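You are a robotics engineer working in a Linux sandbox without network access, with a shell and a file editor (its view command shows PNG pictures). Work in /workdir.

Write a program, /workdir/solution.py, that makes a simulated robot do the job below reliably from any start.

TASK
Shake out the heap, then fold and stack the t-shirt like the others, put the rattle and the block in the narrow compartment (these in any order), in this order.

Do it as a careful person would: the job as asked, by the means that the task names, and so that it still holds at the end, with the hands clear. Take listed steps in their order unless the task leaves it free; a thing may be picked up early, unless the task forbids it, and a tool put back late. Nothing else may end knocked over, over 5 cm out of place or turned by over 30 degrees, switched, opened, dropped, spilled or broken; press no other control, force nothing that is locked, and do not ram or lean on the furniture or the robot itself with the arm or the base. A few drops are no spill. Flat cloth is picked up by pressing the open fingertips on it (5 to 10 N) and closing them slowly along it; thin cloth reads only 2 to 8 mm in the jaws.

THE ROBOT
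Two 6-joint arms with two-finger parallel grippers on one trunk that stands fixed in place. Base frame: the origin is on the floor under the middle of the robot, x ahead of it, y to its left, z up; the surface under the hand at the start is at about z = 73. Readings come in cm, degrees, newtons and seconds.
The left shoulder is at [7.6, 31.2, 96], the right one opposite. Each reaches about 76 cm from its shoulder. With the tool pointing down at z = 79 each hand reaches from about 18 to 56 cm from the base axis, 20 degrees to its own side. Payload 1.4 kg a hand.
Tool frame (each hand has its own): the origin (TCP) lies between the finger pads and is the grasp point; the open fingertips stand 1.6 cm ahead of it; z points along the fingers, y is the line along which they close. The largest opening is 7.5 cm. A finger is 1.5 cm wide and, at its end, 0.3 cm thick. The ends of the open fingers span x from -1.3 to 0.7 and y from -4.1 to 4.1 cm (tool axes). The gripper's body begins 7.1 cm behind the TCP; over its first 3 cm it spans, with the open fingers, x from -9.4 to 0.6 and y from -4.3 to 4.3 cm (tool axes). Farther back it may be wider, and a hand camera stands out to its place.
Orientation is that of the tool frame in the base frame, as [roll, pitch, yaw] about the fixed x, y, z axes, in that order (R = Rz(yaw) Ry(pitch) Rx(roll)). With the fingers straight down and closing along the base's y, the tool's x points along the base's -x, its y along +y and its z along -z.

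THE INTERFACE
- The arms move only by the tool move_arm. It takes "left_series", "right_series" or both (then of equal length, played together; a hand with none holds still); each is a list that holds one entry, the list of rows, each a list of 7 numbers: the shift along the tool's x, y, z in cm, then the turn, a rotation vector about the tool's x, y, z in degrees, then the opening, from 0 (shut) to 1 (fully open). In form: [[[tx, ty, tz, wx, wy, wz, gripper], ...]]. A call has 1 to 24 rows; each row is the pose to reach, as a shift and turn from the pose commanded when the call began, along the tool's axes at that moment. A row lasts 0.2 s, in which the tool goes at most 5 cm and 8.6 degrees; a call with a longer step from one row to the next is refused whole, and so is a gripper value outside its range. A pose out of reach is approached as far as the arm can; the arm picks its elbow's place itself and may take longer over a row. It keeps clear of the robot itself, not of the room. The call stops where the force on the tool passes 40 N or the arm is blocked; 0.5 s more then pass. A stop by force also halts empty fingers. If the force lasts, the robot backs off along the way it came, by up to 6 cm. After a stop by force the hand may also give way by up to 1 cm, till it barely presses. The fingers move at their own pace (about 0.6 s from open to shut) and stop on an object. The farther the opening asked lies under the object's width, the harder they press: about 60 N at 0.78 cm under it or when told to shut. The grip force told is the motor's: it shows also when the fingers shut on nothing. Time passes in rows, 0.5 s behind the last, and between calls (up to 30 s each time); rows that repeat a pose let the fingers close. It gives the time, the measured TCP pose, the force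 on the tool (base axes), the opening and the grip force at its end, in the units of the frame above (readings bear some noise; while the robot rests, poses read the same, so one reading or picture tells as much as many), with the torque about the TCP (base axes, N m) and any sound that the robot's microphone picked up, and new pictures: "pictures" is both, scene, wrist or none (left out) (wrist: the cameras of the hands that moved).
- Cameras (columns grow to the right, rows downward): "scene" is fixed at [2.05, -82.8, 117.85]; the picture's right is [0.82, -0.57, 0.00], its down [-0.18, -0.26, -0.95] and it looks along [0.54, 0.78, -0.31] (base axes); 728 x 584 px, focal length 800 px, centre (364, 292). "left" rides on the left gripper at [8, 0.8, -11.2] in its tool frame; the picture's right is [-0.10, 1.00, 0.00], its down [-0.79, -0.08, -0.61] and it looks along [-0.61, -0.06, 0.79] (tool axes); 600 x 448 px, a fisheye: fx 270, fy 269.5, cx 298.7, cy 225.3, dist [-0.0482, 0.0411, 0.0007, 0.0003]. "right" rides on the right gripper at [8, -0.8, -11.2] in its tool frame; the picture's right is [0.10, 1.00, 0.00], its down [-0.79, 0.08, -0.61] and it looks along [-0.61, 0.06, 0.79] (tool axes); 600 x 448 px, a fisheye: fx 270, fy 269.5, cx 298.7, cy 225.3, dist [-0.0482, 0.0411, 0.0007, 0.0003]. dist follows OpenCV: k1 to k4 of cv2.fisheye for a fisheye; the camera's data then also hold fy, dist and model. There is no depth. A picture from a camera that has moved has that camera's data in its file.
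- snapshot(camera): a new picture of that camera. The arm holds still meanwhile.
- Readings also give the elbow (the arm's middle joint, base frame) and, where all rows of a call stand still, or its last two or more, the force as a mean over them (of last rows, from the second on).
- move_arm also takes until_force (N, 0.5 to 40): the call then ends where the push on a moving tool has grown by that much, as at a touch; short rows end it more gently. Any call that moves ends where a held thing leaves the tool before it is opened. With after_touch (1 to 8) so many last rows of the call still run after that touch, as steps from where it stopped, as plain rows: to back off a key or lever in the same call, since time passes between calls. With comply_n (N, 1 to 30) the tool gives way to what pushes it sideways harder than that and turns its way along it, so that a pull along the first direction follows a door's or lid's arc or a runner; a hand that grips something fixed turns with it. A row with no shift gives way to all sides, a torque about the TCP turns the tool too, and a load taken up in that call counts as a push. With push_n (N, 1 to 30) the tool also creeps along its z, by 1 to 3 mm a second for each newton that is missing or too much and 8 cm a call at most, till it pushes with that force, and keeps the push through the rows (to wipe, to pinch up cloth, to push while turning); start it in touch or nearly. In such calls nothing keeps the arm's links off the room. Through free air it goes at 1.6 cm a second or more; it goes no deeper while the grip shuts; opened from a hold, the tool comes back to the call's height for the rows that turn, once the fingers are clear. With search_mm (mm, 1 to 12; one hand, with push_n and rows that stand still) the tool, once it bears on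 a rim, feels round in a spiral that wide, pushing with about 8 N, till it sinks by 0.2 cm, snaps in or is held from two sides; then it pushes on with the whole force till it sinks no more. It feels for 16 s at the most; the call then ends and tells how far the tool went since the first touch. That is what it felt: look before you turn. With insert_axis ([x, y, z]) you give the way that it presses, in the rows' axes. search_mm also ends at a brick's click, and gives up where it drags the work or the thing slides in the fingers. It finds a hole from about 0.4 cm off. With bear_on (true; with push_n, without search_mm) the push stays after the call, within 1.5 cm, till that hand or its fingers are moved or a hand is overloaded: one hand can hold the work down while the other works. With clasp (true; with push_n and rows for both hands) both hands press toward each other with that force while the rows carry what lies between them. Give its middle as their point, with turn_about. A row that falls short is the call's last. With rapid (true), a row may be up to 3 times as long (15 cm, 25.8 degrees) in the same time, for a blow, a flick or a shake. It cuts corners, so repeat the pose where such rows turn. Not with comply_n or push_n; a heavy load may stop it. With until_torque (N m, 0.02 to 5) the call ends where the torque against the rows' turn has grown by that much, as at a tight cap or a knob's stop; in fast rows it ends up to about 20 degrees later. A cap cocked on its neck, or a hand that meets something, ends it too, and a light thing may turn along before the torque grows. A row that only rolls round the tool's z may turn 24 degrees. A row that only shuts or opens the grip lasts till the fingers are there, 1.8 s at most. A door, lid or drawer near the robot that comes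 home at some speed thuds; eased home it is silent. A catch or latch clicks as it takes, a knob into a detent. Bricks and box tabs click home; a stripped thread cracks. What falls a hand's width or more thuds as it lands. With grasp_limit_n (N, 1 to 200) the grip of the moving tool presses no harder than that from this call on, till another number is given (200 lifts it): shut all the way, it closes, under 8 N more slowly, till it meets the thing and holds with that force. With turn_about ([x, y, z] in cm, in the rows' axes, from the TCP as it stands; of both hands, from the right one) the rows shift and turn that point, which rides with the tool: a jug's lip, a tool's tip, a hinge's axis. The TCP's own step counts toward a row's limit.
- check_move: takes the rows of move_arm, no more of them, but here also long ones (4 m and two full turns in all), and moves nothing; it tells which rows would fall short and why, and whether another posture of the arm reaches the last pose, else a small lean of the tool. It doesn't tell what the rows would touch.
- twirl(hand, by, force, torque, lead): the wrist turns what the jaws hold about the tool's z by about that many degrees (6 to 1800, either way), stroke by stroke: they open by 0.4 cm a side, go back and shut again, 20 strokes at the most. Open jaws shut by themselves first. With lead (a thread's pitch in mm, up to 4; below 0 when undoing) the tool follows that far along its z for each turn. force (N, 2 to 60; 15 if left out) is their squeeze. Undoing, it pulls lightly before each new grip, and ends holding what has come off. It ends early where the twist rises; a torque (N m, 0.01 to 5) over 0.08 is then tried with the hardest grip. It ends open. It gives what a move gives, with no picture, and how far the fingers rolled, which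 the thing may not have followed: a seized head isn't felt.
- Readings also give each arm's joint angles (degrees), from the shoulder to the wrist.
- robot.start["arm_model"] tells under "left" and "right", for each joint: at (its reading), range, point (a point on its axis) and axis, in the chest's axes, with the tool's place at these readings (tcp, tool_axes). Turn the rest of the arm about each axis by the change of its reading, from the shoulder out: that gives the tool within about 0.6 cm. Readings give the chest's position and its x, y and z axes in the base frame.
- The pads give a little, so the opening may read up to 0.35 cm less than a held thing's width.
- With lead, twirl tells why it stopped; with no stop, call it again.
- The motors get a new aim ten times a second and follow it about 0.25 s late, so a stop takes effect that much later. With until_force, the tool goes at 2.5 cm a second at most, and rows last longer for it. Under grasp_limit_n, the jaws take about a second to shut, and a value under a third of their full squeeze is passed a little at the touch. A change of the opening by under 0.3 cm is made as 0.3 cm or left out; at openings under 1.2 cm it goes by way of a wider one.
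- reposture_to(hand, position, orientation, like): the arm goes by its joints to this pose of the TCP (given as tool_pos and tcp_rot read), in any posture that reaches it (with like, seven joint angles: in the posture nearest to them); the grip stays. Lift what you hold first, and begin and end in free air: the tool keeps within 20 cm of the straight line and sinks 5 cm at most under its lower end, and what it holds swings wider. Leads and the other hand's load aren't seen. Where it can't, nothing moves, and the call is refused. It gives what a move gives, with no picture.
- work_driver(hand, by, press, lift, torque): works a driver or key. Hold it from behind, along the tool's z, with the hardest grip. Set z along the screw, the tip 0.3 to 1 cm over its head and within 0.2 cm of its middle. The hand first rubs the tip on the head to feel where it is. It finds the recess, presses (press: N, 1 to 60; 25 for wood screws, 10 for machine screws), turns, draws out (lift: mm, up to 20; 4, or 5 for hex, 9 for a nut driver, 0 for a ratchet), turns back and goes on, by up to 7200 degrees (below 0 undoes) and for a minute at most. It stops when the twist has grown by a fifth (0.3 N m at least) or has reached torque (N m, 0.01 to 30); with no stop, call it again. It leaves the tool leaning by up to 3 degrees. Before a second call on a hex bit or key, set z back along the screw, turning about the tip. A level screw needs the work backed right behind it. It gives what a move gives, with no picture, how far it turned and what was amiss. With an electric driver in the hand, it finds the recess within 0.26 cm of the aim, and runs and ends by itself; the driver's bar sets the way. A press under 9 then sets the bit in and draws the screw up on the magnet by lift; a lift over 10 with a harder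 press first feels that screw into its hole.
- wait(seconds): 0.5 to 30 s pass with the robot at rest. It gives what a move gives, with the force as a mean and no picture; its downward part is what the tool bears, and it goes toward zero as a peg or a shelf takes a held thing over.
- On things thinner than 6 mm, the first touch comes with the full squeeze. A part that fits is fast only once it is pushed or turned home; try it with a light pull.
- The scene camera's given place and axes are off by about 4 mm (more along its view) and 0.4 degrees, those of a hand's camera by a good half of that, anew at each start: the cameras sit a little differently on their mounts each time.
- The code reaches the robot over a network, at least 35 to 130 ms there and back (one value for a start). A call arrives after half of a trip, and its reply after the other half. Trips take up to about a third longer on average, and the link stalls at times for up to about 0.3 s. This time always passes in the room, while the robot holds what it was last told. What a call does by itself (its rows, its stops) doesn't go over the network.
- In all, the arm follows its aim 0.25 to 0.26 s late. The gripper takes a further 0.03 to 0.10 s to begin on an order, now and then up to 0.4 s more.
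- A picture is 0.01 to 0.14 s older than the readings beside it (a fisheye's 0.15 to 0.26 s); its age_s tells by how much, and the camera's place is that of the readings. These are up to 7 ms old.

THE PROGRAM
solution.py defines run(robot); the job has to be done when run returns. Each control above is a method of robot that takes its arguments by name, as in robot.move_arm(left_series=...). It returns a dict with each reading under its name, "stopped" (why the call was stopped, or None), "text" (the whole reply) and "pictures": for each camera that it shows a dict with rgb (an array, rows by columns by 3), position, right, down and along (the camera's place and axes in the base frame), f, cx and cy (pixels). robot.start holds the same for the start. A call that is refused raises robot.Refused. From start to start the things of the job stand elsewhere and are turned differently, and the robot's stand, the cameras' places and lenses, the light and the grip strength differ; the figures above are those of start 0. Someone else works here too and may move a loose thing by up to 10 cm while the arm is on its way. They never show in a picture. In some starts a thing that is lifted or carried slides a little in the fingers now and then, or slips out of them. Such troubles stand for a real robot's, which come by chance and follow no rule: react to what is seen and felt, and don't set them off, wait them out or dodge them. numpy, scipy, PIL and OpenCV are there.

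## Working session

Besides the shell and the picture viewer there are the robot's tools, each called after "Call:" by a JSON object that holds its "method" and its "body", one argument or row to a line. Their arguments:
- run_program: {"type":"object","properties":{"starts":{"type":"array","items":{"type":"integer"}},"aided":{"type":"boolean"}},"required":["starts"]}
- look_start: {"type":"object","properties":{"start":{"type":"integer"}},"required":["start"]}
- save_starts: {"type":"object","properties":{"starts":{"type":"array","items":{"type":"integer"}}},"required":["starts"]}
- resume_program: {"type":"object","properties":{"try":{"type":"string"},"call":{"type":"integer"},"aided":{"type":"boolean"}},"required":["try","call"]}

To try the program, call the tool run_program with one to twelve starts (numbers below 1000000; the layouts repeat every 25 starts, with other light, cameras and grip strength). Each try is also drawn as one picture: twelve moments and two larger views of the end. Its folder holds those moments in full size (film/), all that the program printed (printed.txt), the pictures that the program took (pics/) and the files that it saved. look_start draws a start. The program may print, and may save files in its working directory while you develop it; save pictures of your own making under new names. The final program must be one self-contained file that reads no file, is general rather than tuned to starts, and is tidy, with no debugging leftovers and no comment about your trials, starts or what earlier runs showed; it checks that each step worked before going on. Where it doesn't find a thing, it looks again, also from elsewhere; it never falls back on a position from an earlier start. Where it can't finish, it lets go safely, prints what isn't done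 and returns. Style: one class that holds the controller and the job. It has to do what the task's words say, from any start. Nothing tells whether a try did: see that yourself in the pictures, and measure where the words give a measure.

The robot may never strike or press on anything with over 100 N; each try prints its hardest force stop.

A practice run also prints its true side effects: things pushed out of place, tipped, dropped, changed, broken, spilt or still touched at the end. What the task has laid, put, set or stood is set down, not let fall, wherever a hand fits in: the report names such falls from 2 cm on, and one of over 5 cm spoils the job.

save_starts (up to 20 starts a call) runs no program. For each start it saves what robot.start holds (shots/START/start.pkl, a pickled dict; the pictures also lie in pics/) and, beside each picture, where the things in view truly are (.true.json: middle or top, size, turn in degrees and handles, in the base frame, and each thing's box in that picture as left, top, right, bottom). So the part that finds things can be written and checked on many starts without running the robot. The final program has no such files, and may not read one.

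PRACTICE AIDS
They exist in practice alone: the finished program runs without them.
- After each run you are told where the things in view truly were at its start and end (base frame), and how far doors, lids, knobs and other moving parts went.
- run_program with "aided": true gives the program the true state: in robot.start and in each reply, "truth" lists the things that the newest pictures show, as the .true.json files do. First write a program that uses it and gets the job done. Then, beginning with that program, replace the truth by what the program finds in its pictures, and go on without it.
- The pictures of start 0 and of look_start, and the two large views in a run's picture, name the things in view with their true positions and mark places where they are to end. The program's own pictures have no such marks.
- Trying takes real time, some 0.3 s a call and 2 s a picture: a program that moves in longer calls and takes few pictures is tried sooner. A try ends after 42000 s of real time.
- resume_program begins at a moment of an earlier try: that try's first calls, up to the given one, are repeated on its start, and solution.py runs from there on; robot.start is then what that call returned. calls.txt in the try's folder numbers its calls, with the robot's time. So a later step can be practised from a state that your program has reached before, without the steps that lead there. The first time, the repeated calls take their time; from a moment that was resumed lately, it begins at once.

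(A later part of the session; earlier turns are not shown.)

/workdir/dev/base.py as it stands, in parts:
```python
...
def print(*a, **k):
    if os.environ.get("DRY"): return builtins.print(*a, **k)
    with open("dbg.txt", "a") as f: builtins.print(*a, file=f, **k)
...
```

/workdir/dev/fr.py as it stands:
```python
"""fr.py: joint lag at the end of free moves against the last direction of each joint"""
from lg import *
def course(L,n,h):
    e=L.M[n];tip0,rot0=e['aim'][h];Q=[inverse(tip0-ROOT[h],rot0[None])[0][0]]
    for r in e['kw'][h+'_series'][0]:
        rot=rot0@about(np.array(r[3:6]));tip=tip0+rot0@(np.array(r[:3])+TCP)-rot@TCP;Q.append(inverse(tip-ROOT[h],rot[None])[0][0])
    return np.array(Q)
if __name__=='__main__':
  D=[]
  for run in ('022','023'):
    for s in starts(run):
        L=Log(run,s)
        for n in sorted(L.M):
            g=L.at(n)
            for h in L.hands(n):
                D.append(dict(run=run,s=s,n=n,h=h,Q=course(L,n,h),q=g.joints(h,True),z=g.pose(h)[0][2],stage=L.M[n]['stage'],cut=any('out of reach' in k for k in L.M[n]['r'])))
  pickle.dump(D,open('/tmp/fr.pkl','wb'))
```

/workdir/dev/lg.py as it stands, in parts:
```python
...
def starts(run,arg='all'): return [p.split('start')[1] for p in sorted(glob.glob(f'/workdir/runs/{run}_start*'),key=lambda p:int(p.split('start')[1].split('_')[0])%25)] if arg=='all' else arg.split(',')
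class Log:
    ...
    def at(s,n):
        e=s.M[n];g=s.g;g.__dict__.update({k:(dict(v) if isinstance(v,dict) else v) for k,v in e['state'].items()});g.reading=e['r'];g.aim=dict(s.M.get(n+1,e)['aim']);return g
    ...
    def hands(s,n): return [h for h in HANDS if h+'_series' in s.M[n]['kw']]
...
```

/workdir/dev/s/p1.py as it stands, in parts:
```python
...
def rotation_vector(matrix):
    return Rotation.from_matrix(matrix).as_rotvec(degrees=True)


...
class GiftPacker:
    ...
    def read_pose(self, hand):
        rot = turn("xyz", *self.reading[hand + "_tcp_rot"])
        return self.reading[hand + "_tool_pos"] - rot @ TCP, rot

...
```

```bash
cd /workdir/dev && cat s/p2.py
```

```text
    # ---- Seeing ----

    def camera_mount(self, hand):
        """The place and axes of a hand's camera, in tool axes."""
        picture, (tip, rot) = self.reading["pictures"][hand], self.read_pose(hand)
        return (picture["position"] - tip) @ rot, np.array([picture[key] for key in ("right", "down", "along")]) @ rot

    def camera(self, view):
        (eye, axes), (tip, rot) = self.mount[view.hand], self.pose(view.hand, view.joints)
        return tip + rot @ eye, axes @ rot.T

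    def on_plane(self, view, pixels, z):
        eye, axes = self.camera(view)
        rays = to_rays(view.picture, pixels) @ axes
        return eye + rays * (z - eye[2]) / np.minimum(rays[..., 2:], -1e-3)

    def from_above(self, view, z, *masks):
        """Masks of a picture on the plan view, for things at height z."""
        eye, axes = self.camera(view)
        pixels = to_pixels(view.picture, (GRID + np.float32(z * UP - eye)) @ np.float32(axes.T))
        return [cv2.remap(mask.astype(np.float32), pixels, None, cv2.INTER_LINEAR) > 0.5 for mask in masks]

    def unhidden(self, view, pixels):
        """The part of a picture in which neither the hand nor the robot's beam is in the way."""
        free = np.ones(pixels.shape[:2], np.uint8)
        eye, axes = self.mount[view.hand]
        free[length(pixels - [view.picture["cx"], view.picture["cy"]]) > 290] = 0
        free[296:, 100:500] = 0
        for side in (1, -1):
            finger = np.array([[x, side * (self.width(view.hand) / 2 + y), z]
                               for xs, ys, z in (((-1.2, 1.2), (-0.3, 0.7), 0.3), ((-9.3, 1.1), (-0.3, 3), -8.7))
                               for x in xs for y in ys])
            cv2.fillConvexPoly(free, cv2.convexHull(np.int32(to_pixels(view.picture, (finger - eye) @ axes.T))), 0)
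        for z in (80, 83, 86):
            if z < self.camera(view)[0][2]:
                free[outside(self.on_plane(view, pixels, z), *BEAM_OUTLINE) < 1] = 0
        return free > 0

    def interpret(self, hand, picture):
        """Sort a picture's pixels by their colour against that of the table, which is grey."""
        view = SimpleNamespace(hand=hand, picture=picture, joints=self.joints(hand, measured=True))
        pixels = np.dstack(np.indices(picture["rgb"].shape[:2])[::-1])
        ground = self.on_plane(view, pixels, TABLE_Z)
        view.seen = self.unhidden(view, pixels)
        zone = view.seen & (length(ground) < 72 if self.table is None else outside(ground, *self.table, TABLE_SIZE) < 0)
        zone = zone if zone.sum() > 500 else view.seen
        logs = np.log(cv2.GaussianBlur(picture["rgb"].astype(np.float32), (0, 0), 1.0) + 6)
        light, red, blue = logs[..., 1], logs[..., 0] - logs[..., 1], logs[..., 2] - logs[..., 1]
        green = -0.62 * red - 0.38 * blue
        lit = zone & (light > np.percentile(light[zone], 95) - 0.9) & (logs.min(2) < np.log(250))
        grey = lit & (np.abs(green - commonest(green[lit & (red - blue < 0.3)], -0.12, 0.075)) < 0.02)
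        grey = grey & (red - blue < np.percentile((red - blue)[grey], 15) + 0.06) if grey.any() else zone
        view.brightness = np.exp(np.median(light[grey]))
        light, red, blue, green = (channel - np.median(channel[grey]) for channel in (light, red, blue, green))
        bright = view.seen & (light > -1.6)
        view.table = view.seen & (np.abs(red) < 0.06) & (np.abs(blue) < 0.06) & (np.abs(light + 0.15) < 0.5)
        view.warm = red - blue > 0.035
        view.cloth = bright & (green > 0.07) & (red < -0.02) & (blue < 0.1)
        view.blue = bright & (blue - red > 0.45) & (blue > 0.1)
        view.red = bright & (red > 0.3) & (red + blue > 0.05)
        view.reddish = bright & (red > 0.11)
        view.wood = bright & (red > 0.08) & (blue < -0.17) & ~view.red
        view.pink = bright & (red > 0.11) & (red + blue > 0.03) & (light > -0.6)
        return view

    def look(self, hands):
        """Fresh views from resting hands, taken again while one is badly exposed."""
        for _ in range(3):
            self.send({hand: [self.aim[hand]] for hand in hands}, pictures="wrist")
            views = [self.interpret(hand, self.reading["pictures"][hand]) for hand in hands]
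            if all(45 < view.brightness < 215 for view in views):
                break
        return views

    def viewpoint(self, hand, points):
        """The cost and pose of a hand's steepest and closest free view of a polygon."""
        points = np.linspace(points, np.roll(points, 1, 0), 32 // len(points), endpoint=False).reshape(-1, 3)
        picture, (eye, axes) = self.robot.start["pictures"][hand], self.mount[hand]
        middle = (points.max(0) + points.min(0)) / 2
        heading = azimuth(middle - ROOT[hand])
        back, height, roll, spin = combinations(range(-16, 57, 8), range(20, 57, 4), range(-24, 25, 12), range(-120, 121, 15))
        eyes = middle - back[:, None] * toward(heading) + height[:, None] * UP
        rots = turn("z", heading) @ turn("xzy", roll, spin, -np.degrees(np.arctan2(back, height))) @ DOWN @ turn("y", 16)
        tips = eyes - rots @ eye
        _, balls, gap = self.room(hand, tips, rots)
        blocked = (gap < 1) | (self.from_wall(tips) < 4) | (tips[:, 2] < 88)
        x, y = (to_pixels(picture, (points - eyes[:, None]) @ rots @ axes.T) - [picture["cx"], picture["cy"]]).T
        spare = np.min([y + 220, 285 - np.hypot(x, y), np.clip(1.7 * np.abs(x) - 85, -47, 70) - y], (0, 1))
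        cost = (np.maximum(20 - spare, 0) + 30 * np.abs(back) / height + 0.3 * height
                + 0.1 * np.abs(roll) + 0.04 * np.abs(spin) + 1e3 * blocked)
        return cost.min(), (tips[cost.argmin()], rots[cost.argmin()])

    def view_of(self, points, hands=HANDS):
        options = {hand: self.viewpoint(hand, points) for hand in hands}
        hand = min(hands, key=lambda hand: options[hand][0])
        self.opening[hand] = 0.0
        self.reach({hand: options[hand][1]})
        return self.look([hand])[0]

    def survey(self, sweep=0):
        """Views over all that lies before the robot; another sweep looks from other places."""
        views = []
        self.opening = dict.fromkeys(HANDS, 0.0)
        for stop in (((10, 20), (35, 25)), ((-15, 30), (-5, 25)), ((-40, 25), (-35, 5))):
            self.travel({hand: (ROOT[hand] + 23 * toward(heading - 12 * sweep) + (12 - 4 * sweep) * UP,
                                tool(heading - 12 * sweep, lean, 25 * sweep)) for hand, (heading, lean) in zip(HANDS, stop)})
            views += self.look(HANDS)
        return views

    def patches(self, view, mask, z, ground=None):
        """Outlines, at height z, of the patches that are wholly in view and lie on the given ground."""
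        found = []
        for outline in outlines(mask)[:8]:
            patch = filled(mask.shape, [cv2.convexHull(outline)])
            ring = morph(patch, cv2.MORPH_DILATE, 7) & ~morph(patch, cv2.MORPH_DILATE, 3)
            inside = outline.min() > 1 and np.all(outline.max(0) < np.array(mask.shape[::-1]) - 2)
            whole = inside and len(outline) > 12 and view.seen[morph(patch, cv2.MORPH_DILATE, 2)].all()
            if whole and (ground is None or ground[ring].mean() > 0.35):
                found.append(self.on_plane(view, outline, z))
        return [outline for outline in found if self.table is None
                or outside(outline.mean(0), *self.table, TABLE_SIZE) < 2]

    def see_rattle(self, view, ground):
        """Middle and direction of the rattle, whose ends are two blue knobs."""
        knobs = map(centroid, self.patches(view, morph(view.blue, cv2.MORPH_CLOSE, 1), MIDDLE_Z["rattle"], ground))
        knobs = [middle for middle, area in knobs if 4 < area < 60]
        pairs = [(a, b) for i, a in enumerate(knobs) for b in knobs[:i] if 5.5 < length(a - b) < 11.5]
        return next((((a + b) / 2, unit(a - b)) for a, b in pairs), None)

    def see_block(self, view, ground):
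        """Middle and direction of the block: what its outline covers at both its foot and its top."""
        eye, z = self.camera(view)[0], MIDDLE_Z["block"]
        blurred = self.patches(view, morph(grown(view.red, view.reddish), cv2.MORPH_CLOSE, 3), z, view.table)
        for outline in blurred + self.patches(view, morph(view.red, cv2.MORPH_CLOSE, 3), z, ground):
            foot, top = (cv2.convexHull(np.float32(outline + (eye - outline) * rise / (eye[2] - z))[:, :2].copy())
                         for rise in (-1.8, 1.8))
            area, square = cv2.intersectConvexConvex(foot, top)
            if 7 < area < 30:
                _, sides, angle = cv2.minAreaRect(square)
                if max(sides) < 1.7 * min(sides):
                    hull = cv2.convexHull(np.float32(outline[:, :2]), returnPoints=False)[:, 0]
                    return centroid(outline[hull])[0], toward(angle)
        return None

    def see_toys(self, view, ground):
        found = {"rattle": self.see_rattle(view, ground), "block": self.see_block(view, ground)}
        return {name: toy for name, toy in found.items() if toy is not None}

    def landmarks(self, view):
        found = {name: toy[0] for name, toy in self.see_toys(view, view.table).items()}
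        for name, mask in (("heap", view.cloth), ("pile", view.pink)):
            for middle, area in map(centroid, self.patches(view, morph(mask, cv2.MORPH_OPEN, 1), MIDDLE_Z[name])[:2]):
                if 180 < area < 520:
                    found[name] = middle
        return {name: middle for name, middle in found.items() if length(middle) < 110}

    def calibrate(self, views):
        """Find the joints' offsets that make all views agree on where the things lie."""
        sights = []
        for view in views:
            eye, axes = self.camera(view)
            sights.append({name: (middle, axes @ unit(middle - eye)) for name, middle in self.landmarks(view).items()})
        names = sorted({name for sight in sights for name in sight})
        guesses = [np.median([sight[name][0] for sight in sights if name in sight], 0) for name in names]
        usual = np.array([0.0, 45, 75, 60, 0, 0])
        spread = np.r_[[0.5, 0.7, 0.9, 2.7, 1.2, 2.0, 0.35, 0.3, 0.25] * 2, [20] * 2 * len(names)]

        def misfit(scaled):
            x = scaled * spread
            for hand, errors in zip(HANDS, (x[:9], x[9:18])):
                self.joint_error[hand] = errors[:6]
                self.root[hand] = ROOT[hand] + errors[6:] + forward(usual)[0] - forward(usual + errors[:6] + sag(usual))[0]
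            places = {name: guess + np.r_[shift, 0] for name, guess, shift in zip(names, guesses, x[18:].reshape(-1, 2))}
            misses = [scaled]
            for view, sight in zip(views, sights):
                eye, axes = self.camera(view)
                for name, (_, ray) in sight.items():
                    miss = np.degrees(axes @ unit(places[name] - eye) - ray) / (0.25 if name in TOYS else 0.5)
                    misses.append(miss / (1 + miss @ miss / 9) ** 0.4)
            return np.concatenate(misses)

        misfit(least_squares(misfit, np.zeros(len(spread)), ftol=1e-4, max_nfev=40).x)
        return dict(zip(names, guesses))

    def see_table(self, views, around):
        """Middle of the table and the direction of the wall behind it."""
        top = seen = 0
        for view in views:
            masks = self.from_above(view, TABLE_Z, view.table & ~view.warm | view.cloth | view.blue, view.seen)
            top, seen = top + masks[0], seen + masks[1]
        evidence = (2 * top - seen) / np.maximum(seen, 1.5)
        rough = azimuth(fit_rectangle(evidence, TABLE_SIZE, around, range(-84, 85, 4))[1])
        return fit_rectangle(evidence, TABLE_SIZE, around, rough + np.arange(-3, 3.1, 0.5))

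    def see_tray(self, views):
        """Middle of the tray and the direction of its narrow compartment, or None."""
        evidence = wood = pile = 0
        for view in views:
            body = morph(view.wood | view.pink | view.red, cv2.MORPH_OPEN, 1)
            foot, bare_foot = self.from_above(view, TABLE_Z, body, view.table)
            top, bare_top, wooden, soft = self.from_above(view, RIM_Z, body, view.table, view.wood, view.pink | view.cloth)
            evidence = evidence + 1.0 * (foot & top) - 1.0 * (bare_foot | bare_top)
            wood, pile = wood | wooden, pile | soft
        solid = morph((evidence > 0) & (outside(GRID, *self.table, TABLE_SIZE) < -0.5), cv2.MORPH_CLOSE, 3)
        body = filled(solid.shape, [cv2.convexHull(outline) for outline in outlines(solid)[:1]])
        wood, pile = GRID[body & (wood > 0)], GRID[body & (pile > 0)]
        if min(len(wood), len(pile)) < 40 * CELLS_PER_CM ** 2:
            return None
        evidence = np.where(body & (evidence >= 0), 1.0, -1.0 * (evidence < 0) * ~morph(body, cv2.MORPH_ERODE, 8))
        rough = azimuth(wood.mean(0) - pile.mean(0))
        rough = azimuth(fit_rectangle(evidence, TRAY_SIZE, GRID[body].mean(0), rough + np.arange(-60, 61, 5))[1])
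        return fit_rectangle(evidence, TRAY_SIZE, GRID[body].mean(0), rough + np.arange(-4, 4.1, 0.5))

    def see_cloth(self, area, z):
        """The points of the plan view that the shirt covers, taking its edges to lie at height z."""
        for _ in range(3):
            view = self.view_of(area)
            mask, seen = self.from_above(view, z, view.cloth, view.seen)
            parts = outlines(morph(mask & (outside(GRID, *self.table, TABLE_SIZE) < 2), cv2.MORPH_OPEN, 1))
            mask = filled(mask.shape, [part for part in parts if cv2.contourArea(part) > 0.15 * cv2.contourArea(parts[0])])
            found = mask.sum() > 120 * CELLS_PER_CM ** 2
            if found and seen[morph(mask, cv2.MORPH_DILATE, 1)].all():
                break
            area = 1.25 * (area - area.mean(0)) + at((GRID[mask] if found else area).mean(0), z)
        if not found:
            raise RuntimeError("the shirt is not in view")
        return GRID[mask].astype(float)

    def see_pile(self, view):
        """Middle and direction of the pile's top shirt."""
        expected = self.pile()
        pink, seen = self.from_above(view, PILE_Z, view.pink, view.seen)
        evidence = (2.0 * pink - seen) * (outside(GRID, *expected, PILE_SIZE) < 6)
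        if np.count_nonzero(evidence > 0) < 150 * CELLS_PER_CM ** 2:
            return expected
        return fit_rectangle(evidence, PILE_SIZE - 1, expected[0], azimuth(expected[1]) + np.arange(-8, 9, 2))

    def note_toys(self, views):
        """Remember where the toys lie on the table, each from the steepest view of it."""
        sights = [(length(toy[0] - self.camera(view)[0]), name, toy)
                  for view in views for name, toy in self.see_toys(view, view.table).items()]
        self.toys.update({name: toy for _, name, toy in sorted(sights, key=lambda sight: -sight[0])})

    def take_stock(self):
        """Calibrate the arms and find the table, the heap, the tray and the toys."""
        views = []
        for sweep in (0, 1, -1):
            views += self.survey(sweep)
            things = self.calibrate(views)
            if "heap" in things:
                self.table = self.see_table(views, things["heap"])
                self.tray = self.see_tray(views)
                self.note_toys(views)
            if self.tray is not None and len(self.toys) == len(TOYS):
                break
        if self.tray is None:
            raise RuntimeError("the heap or the tray was not found")
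        views.append(self.view_of(corners(*self.tray, TRAY_SIZE + 6) + RIM_Z * UP, ["right"]))
        views += [self.view_of(ring(things["heap"], 16), [hand]) for hand in HANDS[::-1]]
        self.heap = self.calibrate(views).get("heap", things["heap"])
        self.table = self.see_table(views, self.heap)
        self.home = self.tray = self.see_tray(views) or self.tray
        self.note_toys(views)
```

```bash
cd /workdir/dev && diff s022/p1.py s/p1.py; diff s022/p2.py s/p2.py; diff s022/p3.py s/p3.py | head -220
```

```text
301a302
>         self.flap = 9.8
164c164
<         held = self.pinch(grips, 0.55, 15)
---
>         held = self.pinch(grips, 0.55, 15, 0.17)
217,218c217,218
<     def brush(self, shirt, strokes, z):
<         """Hold the shirt down near its hem with the left hand and stroke it flat with the right."""
---
>     def brush(self, shirt, strokes, height):
>         """Hold the shirt down near its hem with the left hand, and sweep its flaps open with the right, just above it."""
221c221
<         anchor, first = spot(shirt, 3, 5.5, TABLE_Z + 0.2), spot(shirt, *strokes[0][0], z)
---
>         points = {hand: spot(shirt, *place, TABLE_Z + 0.5) for hand, place in zip(HANDS, ((3, 5.5), strokes[0][0]))}
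223c223,227
<                                for hand, point in zip(HANDS, (anchor, first))})
---
>                                for hand, point in points.items()})
> 
>         def through(*places):
>             return [{"right": (spot(shirt, *place, z), rots["right"])} for place, z in places]
> 
225,226c229,232
<         self.reach({"left": (anchor + 6 * UP, rots["left"]), "right": (first + 6 * UP, rots["right"])})
<         self.lower({"left": (anchor, rots["left"])})
---
>         self.reach({hand: (points[hand] + 6 * UP, rots[hand]) for hand in HANDS})
>         self.lower({hand: (points[hand], rots[hand]) for hand in HANDS})
>         level = self.measured("right")[2] + height
>         self.shift(["right"], 4 * UP)
228,230c234,235
<             stations = [{"right": (spot(shirt, *place, z + rise), rots["right"])}
<                         for place, rise in ((start, 5), (start, 0.8), (start, 0), (end, 0), (end, 6))]
<             self.trace(stations[:2], 3.5)
---
>             self.trace(through((start, level + 5), (start, level + 0.8)), 3.5)
>             droop = level + 1.1 - self.measured("right")[2]
232,233c237,238
<                 self.trace(stations[2:], 2.5)
<         self.trace([{"right": (spot(shirt, *place, z + 7), rots["right"])} for place in (strokes[-1][1], (-8, 27))])
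---
>                 self.trace(through((start, level + droop), (end, level + droop), (end, level + 6)), 2.5)
>         self.trace(through((strokes[-1][1], level + 7), ((-8, 27), level + 7)))
242c247
<         """Stroke the laid shirt till it lies open. Returns its frame."""
---
>         """Stroke the laid shirt toward its collar and its left sleeve till it lies open. Returns its frame."""
246,248c251,254
<         for z in (74.1, 73.8, 73.5):
<             shirt = self.align(cloth, shirt, 15)
<             self.brush(shirt, [((-2.8, 10), (-5, 39)), ((-2, 15), (21, 33.5))], z)
---
>         shirt, lies_open = self.align(cloth, shirt, 15), False
>         to_collar, to_sleeve = ((-2.8, 10), (-5, 39)), ((-2, 15), (21, 33.5))
>         for height in (0.7, 0.55, 0.4):
>             self.brush(shirt, [((3, 21), (23, 29))] if lies_open else [to_collar, to_sleeve], height)
251,253c257,262
<             if self.covers(cloth, shirt, (11, 3), (11, 16), (16, 26), (11, 31), (6, 34.5)):
<                 return shirt
<         raise RuntimeError("the shirt does not lie open")
---
>             lies_open = self.covers(cloth, shirt, (11, 3), (11, 16), (11, 31), (6, 34.5))
>             if lies_open and within(shirt, cloth)[0].max() > 20:
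>                 break
>         if not lies_open:
>             raise RuntimeError("the shirt does not lie open")
>         return shirt
267c276,288
<     def fold_sleeve(self, shirt, cloth, side):
---
>     def fold_hem(self, shirt, cloth, side, level, target):
>         out = -side * left_of(shirt[1])
>         point = farthest(cloth[np.abs(within(shirt, cloth)[1] - level) < 0.7], out) - 3.2 * out
>         self.fold_edge(point, -out, spot(shirt, target, level, 74.6), 0.7, 4)
> 
>     def fold_side(self, shirt, cloth, side):
>         """Fold one side in along a line that is measured from its edge: first the hem, then the sleeve."""
>         x, y = within(shirt, cloth)
>         hem, waist = (np.max(side * x[np.abs(y - level) < 1], initial=0) for level in (5, 15))
>         line = waist - 5.4 if waist > 12 else 8.9
>         if hem > 11:
>             self.fold_hem(shirt, cloth, side, 5, side * (hem - self.flap))
>             cloth = self.see_shirt(shirt)
271c292
<         self.fold_edge(point, -out, spot(shirt, 18.3 * side - 1.3 - x, y + 1, 75.5 + 0.3 * side), 0.5, 0.7 * (abs(x) - 8))
---
>         self.fold_edge(point, -out, spot(shirt, 2 * line * side - x, y + 1, 75.5 + 0.3 * side), 0.5, 0.7 * (abs(x) - 8))
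274c295
<         """Fold in the sleeves, then the sides near the hem, till a straight strip is left. Returns its points."""
---
>         """Fold in both sides, and whatever sticks out again, till a straight strip is left. Returns its points."""
279,280c300
<             y -= y.min()
<             if y.max() < 31:
---
>             if np.ptp(y) < 31 or abs(y.min()) > 6:
284,285d303
<             for side in sleeves:
<                 self.fold_sleeve(shirt, cloth, side)
286a305
>                 self.fold_side(shirt, cloth, sleeves[0])
289,290c308,309
<             widths = {side: np.percentile(side * (x[y < 14] - middle), 99.7) for side in (1, -1)}
<             if sum(widths.values()) < max(17, np.ptp(chest) - 1) + 1 + 0.6 * max(0, len(folded) - 1):
---
>             widths = {side: np.percentile(side * (x[y < 13] - middle), 99.7) for side in (1, -1)}
>             if sum(widths.values()) < max(17.5, np.ptp(chest)) + 1 + 0.6 * len(folded):
294,297c313,314
<             out = -side * left_of(shirt[1])
<             level = max(4.5, y[(y < 14) & (side * (x - middle) > min(8.3, widths[side] - 1))].mean())
<             point = farthest(cloth[np.abs(y - level) < 0.7], out) - 3.2 * out
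<             self.fold_edge(point, -out, spot(shirt, middle + 5.3 * side, within(shirt, point)[1], 74.6), 0.7, 3.5)
---
>             level = max(y.min() + 4.5, y[(y < 13) & (side * (x - middle) > min(8.3, widths[side] - 1))].mean())
>             self.fold_hem(shirt, cloth, side, level, middle + 4.3 * side)
381c398
<                 + 20 * np.maximum(0.5 - self.from_wall(corners(*moved, TRAY_SIZE)).min(0), 0))
---
>                 + 20 * np.maximum(1.2 - self.from_wall(corners(*moved, TRAY_SIZE)).min(0), 0))
415a433
>                 self.settle({"right": at(tips[-1], self.measured("right")[2])})
468a487,495
>     def search_toys(self, names):
>         """Look over the table, stretch by stretch and from other places, till these toys are found."""
>         for right in (-13, 13, -40, 40):
>             if not set(names) <= self.toys.keys():
>                 self.toys.update(self.see_toys(self.view_of(ring(spot(self.table, right, 0), 22)), None))
>         for sweep in (0, 1):
>             if not set(names) <= self.toys.keys():
>                 self.note_toys(self.survey(sweep))
> 
474,476c501
<         for sweep in (0, 1):
<             if name not in self.toys:
<                 self.note_toys(self.survey(sweep))
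---
>         self.search_toys([name])
480,484d504
<     def find_missing(self):
<         for name in TOYS:
<             if name not in self.toys:
<                 self.find_toy(name)
< 
505,509d524
<         self.trace([{hand: (down + 4 * UP, there)}], 3)
<         self.settle({hand: down + 4 * UP})
<         self.shift([hand], -3.8 * UP, step=1.0)
<         self.jaws([hand], min(1.0, (self.width(hand) + 1.6) / JAWS))
<         self.shift([hand], 2 * UP - 2 * there[:, 2], 12 * UP - 2 * there[:, 2], step=3)
510a526,537
>         self.set_down(hand, down, there)
> 
>     def set_down(self, hand, tip, rot):
>         """Lower a held toy in small steps till it bears the hand, and let it go."""
>         self.trace([{hand: (tip + 4.5 * UP, rot)}], 3)
>         self.settle({hand: tip + 4.5 * UP})
>         for drop in (2.7, 0.6, 0.6, 0.5, 0.4):
>             self.shift([hand], -drop * UP, step=1.0)
>             if self.measured(hand)[2] - self.pose(hand)[0][2] > 0.75:
>                 break
>         self.jaws([hand], min(1.0, (self.width(hand) + 1.6) / JAWS))
>         self.shift([hand], 2 * UP - 2 * rot[:, 2], 12 * UP - 2 * rot[:, 2], step=3)
547c574
<         self.find_missing()
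---
>         self.search_toys(TOYS)
572,573d598
<         if not self.packed(name):
<             raise RuntimeError(f"the {name} is not in the compartment")
576c601
<         self.find_missing()
---
>         self.search_toys(TOYS)
578c603
<             loose = [name for name in TOYS if not self.packed(name)]
---
>             loose = [name for name in self.toys if not self.packed(name)]
580a606,608
>         for name in TOYS:
>             if not self.packed(name):
>                 raise RuntimeError(f"the {name} is not in the compartment")
```

```bash
cd /workdir/dev && cat cu.py; python cu.py 023 | head -30; cat dry2.py; cat lg.py
```

```text
"""cu.py RUN...: out-of-reach replies"""
from lg import *
from fr import course
for run in sys.argv[1:]:
  for s in starts(run):
    L=Log(run,s);last=-9
    for n in sorted(L.M):
        r=L.M[n]['r'];K=[k for k in r if 'out of reach' in k]
        if K:
            if n-last>1:
              g=L.at(n);print(run,s,n,'.'.join(L.M[n]['stage'][-3:]),[(k[:70],str(r[k])[:110]) for k in K])
              for h in L.hands(n):
                Q=course(L,n,h);print('     ',h[0],len(Q)-1,'cmd',Q[-1],'meas',g.joints(h,True),'min',Q.min(0)[[1,2]],'max4',np.abs(Q).max(0)[3:],'read',np.array(r[h+'_joint angles']))
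            last=n
023 51 53 pick_heap.pinch.jaws [('left hand out of reach, approached as far as the arm can', "row 1 (row 1: the arm can't take that pose from this posture; short by 0.0 cm and 4.0 degrees)")]
      l 1 cmd [-21.2  51.6  90.8  34.8  -6.9  84.8] meas [-21.   49.7  89.7  33.9  -8.8  85. ] min [51.6 90.8] max4 [34.8  6.9 84.8] read [21.  49.7  0.  89.6 34.1 81.2 84.9]
023 51 96 pick_heap.pinch.jaws [('left hand out of reach, approached as far as the arm can', "row 1 (row 1: the arm can't take that pose from this posture; short by 0.0 cm and 5.0 degrees)")]
      l 1 cmd [-29.4  47.9  95.5  29.6  12.8  75.8] meas [-29.6  43.4  98.9  25.7  12.3  75.6] min [47.9 95.5] max4 [29.6 12.8 75.8] read [ 29.6  43.4   0.   99.   25.6 102.4  75.6]
023 26 63 pick_heap.pinch.jaws [('left hand out of reach, approached as far as the arm can', "row 1 (row 1: the arm can't take that pose from this posture; short by 0.0 cm and 3.0 degrees)")]
      l 1 cmd [-21.5  55.8  82.3  40.7  -6.6  65.1] meas [-21.2  53.6  81.7  40.6  -8.3  65.2] min [55.8 82.3] max4 [40.7  6.6 65.1] read [21.2 53.6  0.  81.7 40.6 81.7 65.2]
023 26 70 shake_out.release.jaws [('left hand out of reach, approached as far as the arm can', "row 1 (row 1: the arm can't take that pose from this posture; short by 0.0 cm and 3.0 degrees)")]
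      l 1 cmd [  1.1  45.2  93.   28.2  -4.  -16.2] meas [  1.1  44.3  96.2  22.8  -5.1 -16. ] min [45.2 93. ] max4 [28.2  4.  16.2] read [ -1.1  44.3   0.   96.1  22.9  84.9 -16. ]
      r 1 cmd [  24.3   38.8  106.8   33.4  -10.  -115. ] meas [  24.3   39.3  105.7   33.8   -9.3 -114.8] min [ 38.8 106.8] max4 [ 33.4  10.  115. ] read [ 24.3  39.2   0.  105.7  33.7  99.3 114.8]
023 26 117 pick_sleeves.pinch.jaws [('left hand out of reach, approached as far as the arm can', "row 1 (row 1: the arm can't take that pose from this posture; short by 0.0 cm and 4.0 degrees)")]
      l 1 cmd [11.4 51.  90.3 20.8 -1.4 -1.2] meas [12.5 47.  92.6 19.3 -3.2 -2.8] min [51.  90.3] max4 [20.8  1.4  1.2] read [-12.5  47.    0.   92.5  19.4  86.8  -2.8]
023 59 75 smooth.brush [('right hand out of reach, approached as far as the arm can', "row 15 (row 15: the arm would meet the robot's body; short by 1.8 cm and 5.0 degrees)")]
      r 15 cmd [64.4 39.9 98.2 13.  42.4 28. ] meas [63.2 44.6 96.9 11.3 45.9 25.5] min [39.9 91.4] max4 [13.6 52.3 56.7] read [ 63.2  44.6   0.   96.9  11.3  44.2 -25.5]
023 44 12 view_of.reach.travel [('left hand out of reach, approached as far as the arm can', 'row 2 (row 2: the arm would meet the other arm; short by 2.7 cm and 4.0 degrees)'), ('right hand out of reach, approached as far as the arm can', 'row 2 (row 2: the arm would meet the other arm; short by 0.2 cm and 3.0 degrees)')]
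      l 2 cmd [-82.9  50.3  36.4  39.7  28.4 -80.6] meas [-80.7  47.3  39.9  40.   27.8 -78. ] min [44.1 36.4] max4 [39.7 28.4 80.6] read [ 80.7  47.2   0.   40.1  39.9 117.8 -78.1]
      r 2 cmd [-50.2 -12.5 107.   81.1  39.   35.3] meas [-47.5 -13.6 106.4  79.6  35.2  31.7] min [-15.4 104.7] max4 [81.1 39.  35.3] read [-47.4 -13.7   0.  106.5  79.5  54.8 -31.7]
023 70 166 stack.release [('right hand out of reach, approached as far as the arm can', "row 3 (row 3: the arm would meet the robot's body; short by 0.8 cm and 1.0 degrees)")]
      l 7 cmd [-73.4  48.3  63.7  27.   -5.7 -39.1] meas [-69.1  64.3  50.8  29.9 -16.2 -35.4] min [48.3 48.8] max4 [31.8 18.6 41.5] read [ 69.1  64.3   0.   50.7  29.9  73.8 -35.4]
      r 7 cmd [-56.3  -4.6 131.4  73.5  29.3 113.6] meas [-50.8  15.4 134.6  52.2  29.9 106.9] min [ -4.6 131.4] max4 [ 73.5  32.  113.6] read [ -50.8   15.4    0.   134.6   52.2   60.1 -106.9]
"""dry2.py layouts [v]: the job on a kinematic stand-in with perfect sight"""
import sys,pickle,time,inspect,traceback
exec(compile(''.join(open(f'/workdir/dev/s/p{i}.py').read() for i in (1,2,3)),'sol','exec'))
np.set_printoptions(precision=1,suppress=True,linewidth=200,legacy='1.25')
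LAY=pickle.load(open('/workdir/dev/layouts.pkl','rb'));V=len(sys.argv)>2
def stage():
    f=sys._getframe();n=[]
    while f: 
        if f.f_code.co_filename=='sol': n.append(f.f_code.co_name)
        f=f.f_back
    return [x for x in n[::-1] if x not in ('run','send','drive','trace','<lambda>','<genexpr>','attempt','work','stack_shirt','spread','fill_compartment')]
class Fake:
    class Refused(Exception): pass
    def __init__(s,st):
        s.start=st;s.cur=dict(st);s.t=0;s.notes={};s.times={};s.rows=[]
        s.p={h:(np.array(st[h+'_tool_pos']),turn('xyz',*st[h+'_tcp_rot'])) for h in HANDS}
    def note(s,k,v): k='.'.join(stage()[:1]+stage()[1:][-1:])+':'+k;s.notes[k]=min(s.notes.get(k,1e9),round(float(v),1))
    def move_arm(s,**kw):
        k=3 if kw.get('rapid') else 1;P0=dict(s.p);H=[h for h in HANDS if h+'_series' in kw];n=len(kw[H[0]+'_series'][0]);assert 0<n<=24
        for i in range(n):
            for h in H:
                r=np.array(kw[h+'_series'][0][i]);p0,R0=P0[h];p,R=p0+R0@r[:3],R0@about(r[3:6]);assert 0<=r[6]<=1
                assert np.linalg.norm(p-s.p[h][0])<=5*k and np.linalg.norm(rotation_vector(R@s.p[h][1].T))<=8.6*k,('step',np.linalg.norm(p-s.p[h][0]),np.linalg.norm(rotation_vector(R@s.p[h][1].T)))
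                s.p[h]=(p,R);s.cur[h+'_tool_pos']=list(p);s.cur[h+'_tcp_rot']=list(Rotation.from_matrix(R).as_euler('xyz',degrees=True));s.cur[h+'_grip_width']=max(0 if 'shake_off' in stage() else .8,7.5*r[6])
            B={h:s.g.room(h,s.p[h][0]-s.p[h][1]@TCP,s.p[h][1][None]) for h in HANDS}
            s.rows.append((stage(),dict(s.p),{h:B[h][0][0] for h in HANDS}))
            for h in H:
                q=B[h][0][0];over=np.maximum(q-JOINT_HIGH,JOINT_LOW-q).max()
                if -50<B[h][2][0]<-.8 and 'lower' not in stage() and 'jaws' not in stage(): s.note(h[0]+'gap',B[h][2][0])
                if over>3: s.note(h[0]+'lim',-over)
                if s.g.table is not None and s.g.from_wall(s.p[h][0])<1.5: s.note('wall',s.g.from_wall(s.p[h][0]))
            a=arms_gap(B['left'][1][0],B['right'][1][0])
            if a<2: s.note('arms',a)
        s.t+=.2*n+.6;s.times[stage()[0]]=s.times.get(stage()[0],0)+.2*n+.6;s.cur['stopped']=None;return dict(s.cur)
def poly(frame,P):
    X=spot(frame,*np.array(P,float).T);m=np.zeros(GRID.shape[:2],np.uint8);cv2.fillPoly(m,[((X-GRID[0,0])[:,1::-1]*CELLS_PER_CM).astype(np.int32)],1);return GRID[m>0].astype(float)
def sym(h): h=np.array(h,float);return np.r_[h,h[::-1]*[-1,1]]
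HEAP=(np.array([(80,762),(100,742),(92,700),(100,655),(185,650),(235,610),(295,568),(308,598),(350,612),(388,648),(383,678),(342,688),(340,862),(290,865),(260,838),(195,822),(162,843)])-[240,720])/14*[1,-1]
class Dry(GiftPacker):
    def attempt(s,f,*a,tries=0): s.troubles=();return f(*a)
    def look(s,hands): s.send({h:[s.aim[h]] for h in hands});return [None]*len(hands)
    def calibrate(s,v): return dict(heap=s.heap0[0])
    def see_table(s,*a): f=toward(s.L['yaw']);return f*(s.L['off']+26)+left_of(f)*(s.heap0[0]@left_of(f)-4),f
    def see_tray(s,v): return s.tray or (at(np.array(s.L['tray']['centre']),0),toward(s.L['tray']['yaw']+90))
    def see_pile(s,v): return spot(s.tray,0,PILE_IN_TRAY),s.tray[1]
    def note_toys(s,v): s.toys={**{n:(np.array(s.L[n]['centre']),toward(s.L[n]['yaw'])) for n in TOYS},**s.toys}
    def see_toys(s,*a): return dict(s.toys)
    def plan_shirt(s): s.plan=super().plan_shirt();return s.plan
    def choose(s,o):
        r,c=super().choose(o)
        if stage()==['stack']: s.robot.notes['lay']='/'.join('%d:%d'%(np.degrees(np.arccos(np.clip(r[h]@o[h][1][np.argmin(o[h][2])].T@left_of(s.tray[1])@left_of(s.tray[1]),-1,1))),np.degrees(np.arccos(-r[h][2,2]))) for h in HANDS)
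        if c>200 and 'slide_tray' not in stage() and stage()[-2:-1]!=['fold_edge']: s.robot.note('cost',-c)
        return r,c
    def pinch(s,grips,*a,**k):
        out=super().pinch(grips,*a,**k);st=stage()
        off=[abs(wrap(azimuth(out[h][1][:,1])-grips[h][2],180)) for h in grips];tilt=max(abs(np.degrees(np.arcsin(s.pose(h)[1][2,1]))) for h in grips)
        gap=arms_gap(s.balls('left'),s.balls('right'))
        if tilt>2: s.robot.note('TILT',-tilt)
        if 'pinch_end' in st: s.robot.notes[st[0][:6]]='%d/%d,g%.1f'%(*off,gap)
        return out
    def carry_toy(s,n,*a,**k): p=s.toys[n];super().carry_toy(n,*a,**k);s.moves.append((n,p,s.toys[n]))
    def slide_tray(s,g): s.trays.append(s.tray);s.paths+=s.tray_path(s.tray,g);super().slide_tray(g)
    def see_cloth(s,v,z):
        s.view_of(v)
        st=stage();s.n[st[0]]=n=s.n.get(st[0],0)+1
        if 'pick_heap' in st: return poly((s.heap0[0]+(n-1)*9*unit(ROOT['left']-s.heap0[0]),s.heap0[1]),HEAP)
        if 'check_stack' in st: return poly(s.pile(),sym([(9,-10),(9,10)]))
        if 'fold_sides' in st and n>4: return poly(s.plan,np.clip(sym([(10.5,0),(8.2,20),(8.2,36.5),(4.8,38.5)]),[-8.2 if n>6 else -20,-9],[8.2 if n>5 else 20,50]))
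        if 'fold_sides' in st and n>2: return poly(s.plan,np.clip(SHIRT,[-8.2,-9],[30,50])-[1,0])
        if 'smooth' in st and n==2: return poly(s.plan,np.clip(SHIRT,[-30,-9],[18,50]))
        if 'see_bundle' in st: return poly(s.plan,sym([(8.7,-.5),(8.7,18.7)]))
        return poly(s.plan,SHIRT)
if __name__=='__main__':
  ims=[]
  for k in eval(sys.argv[1]):
    L=LAY[k];r=Fake(L['start']);g=r.g=Dry(r);g.L=L;g.n={};g.moves=[];g.trays=[];g.paths=[];c=np.array(L['green']['centre']);g.heap0=c,toward(azimuth(np.array(L['green']['neck'])-c)+23);t=time.time();err=''
    try: g.work()
    except Exception as e: err='EXC '+repr(e)+' '+str([f'{f.name}:{f.lineno}' for f in traceback.extract_tb(e.__traceback__)][2:])
    print(k,'a %.0f'%(azimuth(g.plan[1])%360) if hasattr(g,'plan') else '','T %.0f+%.0f'%(r.t,time.time()-t),'toys',len(g.moves),' '.join(f'{a}={b}' for a,b in r.notes.items()),err,flush=True)
    if V: print({a:round(b) for a,b in r.times.items()})
    im=np.full((360,380,3),255,np.uint8);px=lambda X:np.int32(np.c_[(70-X[:,1])*2.3,(115-X[:,0])*2.3])
    def draw(X,c,w=1): cv2.polylines(im,[px(np.array(X))],True,c,w)
    draw(corners(*g.table,TABLE_SIZE),(0,0,0));draw(corners(*BEAM_OUTLINE),(90,90,90));draw(spot(g.heap0,*HEAP.T),(0,200,0))
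    for h in HANDS: draw(ROOT[h]+67.5*toward(np.arange(0,360,5)),(200,200,200))
    if hasattr(g,'plan'): draw(spot(g.plan,*SHIRT.T),(0,120,0),2)
    for T in g.paths: draw(corners(*T,TRAY_SIZE),(200,230,255))
    for i,T in enumerate(g.trays+[g.tray]*(g.tray is not None)): draw(corners(*T,TRAY_SIZE),(0,120,220),1+(i==0))
    for n,a,b in g.moves:
        col=(255,0,0) if n=='rattle' else (0,0,255);draw(corners(*a,TOY_SIZE[n]),col);draw(corners(*b,TOY_SIZE[n]),col);draw([a[0],b[0]],col)
    cv2.putText(im,str(k),(5,55),0,.8,(0,0,0),2);ims.append(im[30:330])
  ims+=[ims[0]*0]*(-len(ims)%5);cv2.imwrite('/tmp/v.png',np.vstack([np.hstack(ims[i:i+5]) for i in range(0,len(ims),5)]))
  if len(sys.argv)>3:
    for st,P,Q in r.rows:
        if sys.argv[3] in '.'.join(st): print('.'.join(st[1:]),*[f"{(P[h][0]-P[h][1]@TCP).round()} {Q[h].round()}" for h in HANDS],round(float(arms_gap(*[g.room(h,P[h][0]-P[h][1]@TCP,P[h][1][None])[1][0] for h in HANDS])),1))
import sys,pickle,glob,os
exec(compile(''.join(open(f'/workdir/dev/s/p{i}.py').read() for i in (1,2,3)),'sol','exec'))
np.set_printoptions(precision=1,suppress=True,linewidth=220,legacy='1.25')
def starts(run,arg='all'): return [p.split('start')[1] for p in sorted(glob.glob(f'/workdir/runs/{run}_start*'),key=lambda p:int(p.split('start')[1].split('_')[0])%25)] if arg=='all' else arg.split(',')
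class Log:
    def __init__(s,run,start):
        s.E=[];f=open(f'/workdir/runs/{run}_start{start}/log2.pkl','rb');s.name=start
        try:
            while 1: s.E.append(pickle.load(f))
        except Exception: pass
        s.M={e['n']:e for e in s.E if e['kind']=='move'};s.g=GiftPacker(SimpleNamespace(start=s.E[0]['r'],Refused=KeyError))
    def at(s,n):
        e=s.M[n];g=s.g;g.__dict__.update({k:(dict(v) if isinstance(v,dict) else v) for k,v in e['state'].items()});g.reading=e['r'];g.aim=dict(s.M.get(n+1,e)['aim']);return g
    def pic(s,n,c): p=s.M[n]['r']['pictures'][c];return dict(p,rgb=cv2.imdecode(p['rgb'],1))
    def hands(s,n): return [h for h in HANDS if h+'_series' in s.M[n]['kw']]
    def view(s,n,h=None): h=h or s.hands(n)[0];return s.at(n).interpret(h,s.pic(n,h))
    def find(s,*words): return [n for n,e in s.M.items() if all(any(x in e['stage'] for x in w.split('|')) for w in words)]
    def truth(s,n,name):
        for k in list(range(n,0,-1))+list(range(n,len(s.M))):
            T=[t for t in s.M[k]['r'].get('truth') or [] if name in t['name']]
            if T: return max(T,key=lambda t:t.get('centre',[0,0,0])[2])
    def rec(s,kind): return [e for e in s.E if e['kind']==kind]
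    def top(s,n,frame,z,half,W,h=None):
        h=h or s.hands(n)[0];g=s.at(n);p=s.pic(n,h);eye,ax=g.camera(SimpleNamespace(hand=h,joints=g.joints(h,True)));u=(np.arange(W)-W/2)*2*half/W
        im=cv2.remap(p['rgb'],to_pixels(p,(spot(frame,u[None],-u[:,None],z)-eye)@ax.T),None,cv2.INTER_CUBIC).astype(float)
        im=np.clip(im*150/max(30,np.median(im)),0,255).astype(np.uint8);cv2.putText(im,f'{s.name}:{n}{h[0]}',(2,14),0,.5,(255,0,0),1)
        return im,lambda X:tuple(int(W/2+k*v*W/2/half) for k,v in zip((1,-1),within(frame,X)))
def sheet(rows):
    n=max(map(len,rows));z=0*next(r[0] for r in rows if r);cv2.imwrite('/tmp/v.png',np.vstack([np.hstack(r+[z]*(n-len(r))) for r in rows])[...,::-1])
def grid(ims,c): sheet([ims[i:i+c] for i in range(0,len(ims),c)])
```

```bash
cd /workdir/dev && cp -r s s023 && cat > /tmp/re.py <<'E'
from lg import *
D=[]
for run in ('022','023'):
  for s in starts(run):
    L=Log(run,s);bad=False
    for n in sorted(L.M):
        e=L.M[n];r=e['r']
        if r['stopped'] or any('out of reach' in k for k in r): bad=True
        if 'reach' in e['stage'] and n+1 in L.M and 'reach' not in L.M[n+1]['stage']:
            g=L.at(n)
            for h in L.hands(n):
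                t,R=g.read_pose(h);D.append((bad,np.linalg.norm(t-g.aim[h][0]),np.linalg.norm(rotation_vector(R@g.aim[h][1].T))))
D=np.array(D)
np.set_printoptions(precision=2)
for b in (0,1): print(b,(D[:,0]==b).sum(),np.percentile(D[D[:,0]==b][:,1:],[10,50,90,99,100],axis=0).T)
E
PYTHONPATH=. python /tmp/re.py
```

```text
Traceback (most recent call last):
  File "/tmp/re.py", line 1, in <module>
    from lg import *
  File "/workdir/dev/lg.py", line 1, in <module>
    import sys,pickle,glob,os
  File "/tmp/re.py", line 4, in <module>
    for s in starts(run):
NameError: name 'starts' is not defined
```

```bash
cd /workdir/dev && mv /tmp/re.py rsy.py && rm -rf /tmp/__pycache__ && python rsy.py
```

```text
0 974 [[0.12 0.27 0.48 0.7  2.96]
 [0.25 0.44 0.65 0.95 7.15]]
1 354 [[0.14 0.36 4.29 4.84 4.91]
 [0.29 0.6  1.23 6.49 7.14]]
```

```bash
cd /workdir/dev && cat ab.py fv.py && python fv.py 022 $(python -c "
from lg import *
print(','.join(starts('022')[:6]))")
```

```text
"""ab.py RUN:starts... : laid shirt and the first view after the brush, with stroke heights"""
from lg import *
ims=[]
for a in sys.argv[1:]:
    run,ss=a.split(':')
    for s in starts(run,ss):
        L=Log(run,s);b=L.find('brush')
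        if not b: continue
        sh=[e for e in L.rec('align') if e['n']<=b[0]][-1]['out'];after=[n for n in L.find('look') if n>b[0]]
        if not after: continue
        n=after[0];im,px=L.top(n,(spot(sh,0,19),sh[1]),73.6,27,240);cv2.polylines(im,[np.array([px(p) for p in spot(sh,*SHIRT.T)])],True,(255,255,0),1);t=[]
        for k in b:
            if k<n and len(L.hands(k))==1 and L.M[k]['stage'][-1] in('brush','stroke'):
                g=L.at(k);h=L.hands(k)[0];z=g.measured(h)[2]-73
                if z<3.5: t.append(f'{z:.1f}/{g.pose(h)[0][2]-73:.1f}')
        cv2.putText(im,run[1:]+' '+' '.join(t),(2,234),0,.42,(0,0,255),1);ims.append(im)
grid(ims,8)
"""fv.py RUN starts: laid shirt, then the views of the fold stage, bundle and stack"""
from lg import *
rows=[];N=10;W=192
for s in starts(*sys.argv[1:3]):
    L=Log(sys.argv[1],s);sh=L.rec('plan_shirt')[0]['out'];row=[];st=L.find('stack');u=lambda a:[n for n in a if n+1 not in a]
    f=u(L.find('look','fold_sides'));f=f if len(f)<=7 else f[:6]+f[-1:]
    ns=L.find('look','smooth')[:1]+f+[0]*(7-len(f))+L.find('look','see_bundle')[:1]+[n for n in L.find('look','find_tray') if st and n>st[-1]][:1];al=L.find('look')+[9999]
    for n in ns:
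        if not n: row.append(np.zeros((W,W,3),np.uint8));continue
        S=L.M[n]['stage'];fr,z,half=(spot(sh,0,19),sh[1]),73.7,25
        if 'see_bundle' in S: fr,z,half=(spot(sh,0,10),-sh[1]),74.5,16
        if 'find_tray' in S: t=L.M[n+1]['state']['tray'];fr,z,half=(spot(t,0,PILE_IN_TRAY),t[1]),78.8,16
        im,px=L.top(n,fr,z,half,W);m=min(k for k in al if k>n)
        if 'find_tray' in S: cv2.polylines(im,[np.array([px(p) for p in corners(*fr,PILE_SIZE)])],True,(255,255,0),1)
        for k in L.find('lower'):
            if n<k<m:
                g=L.at(k)
                for h in L.hands(k): p,R=g.pose(h,g.joints(h,True));y=R[:,1]*g.width(h)/2;cv2.line(im,px(p-y),px(p+y),(255,0,0) if h=='right' else (0,0,255),1)
        row.append(im)
    rows.append(row)
sheet(rows)
```

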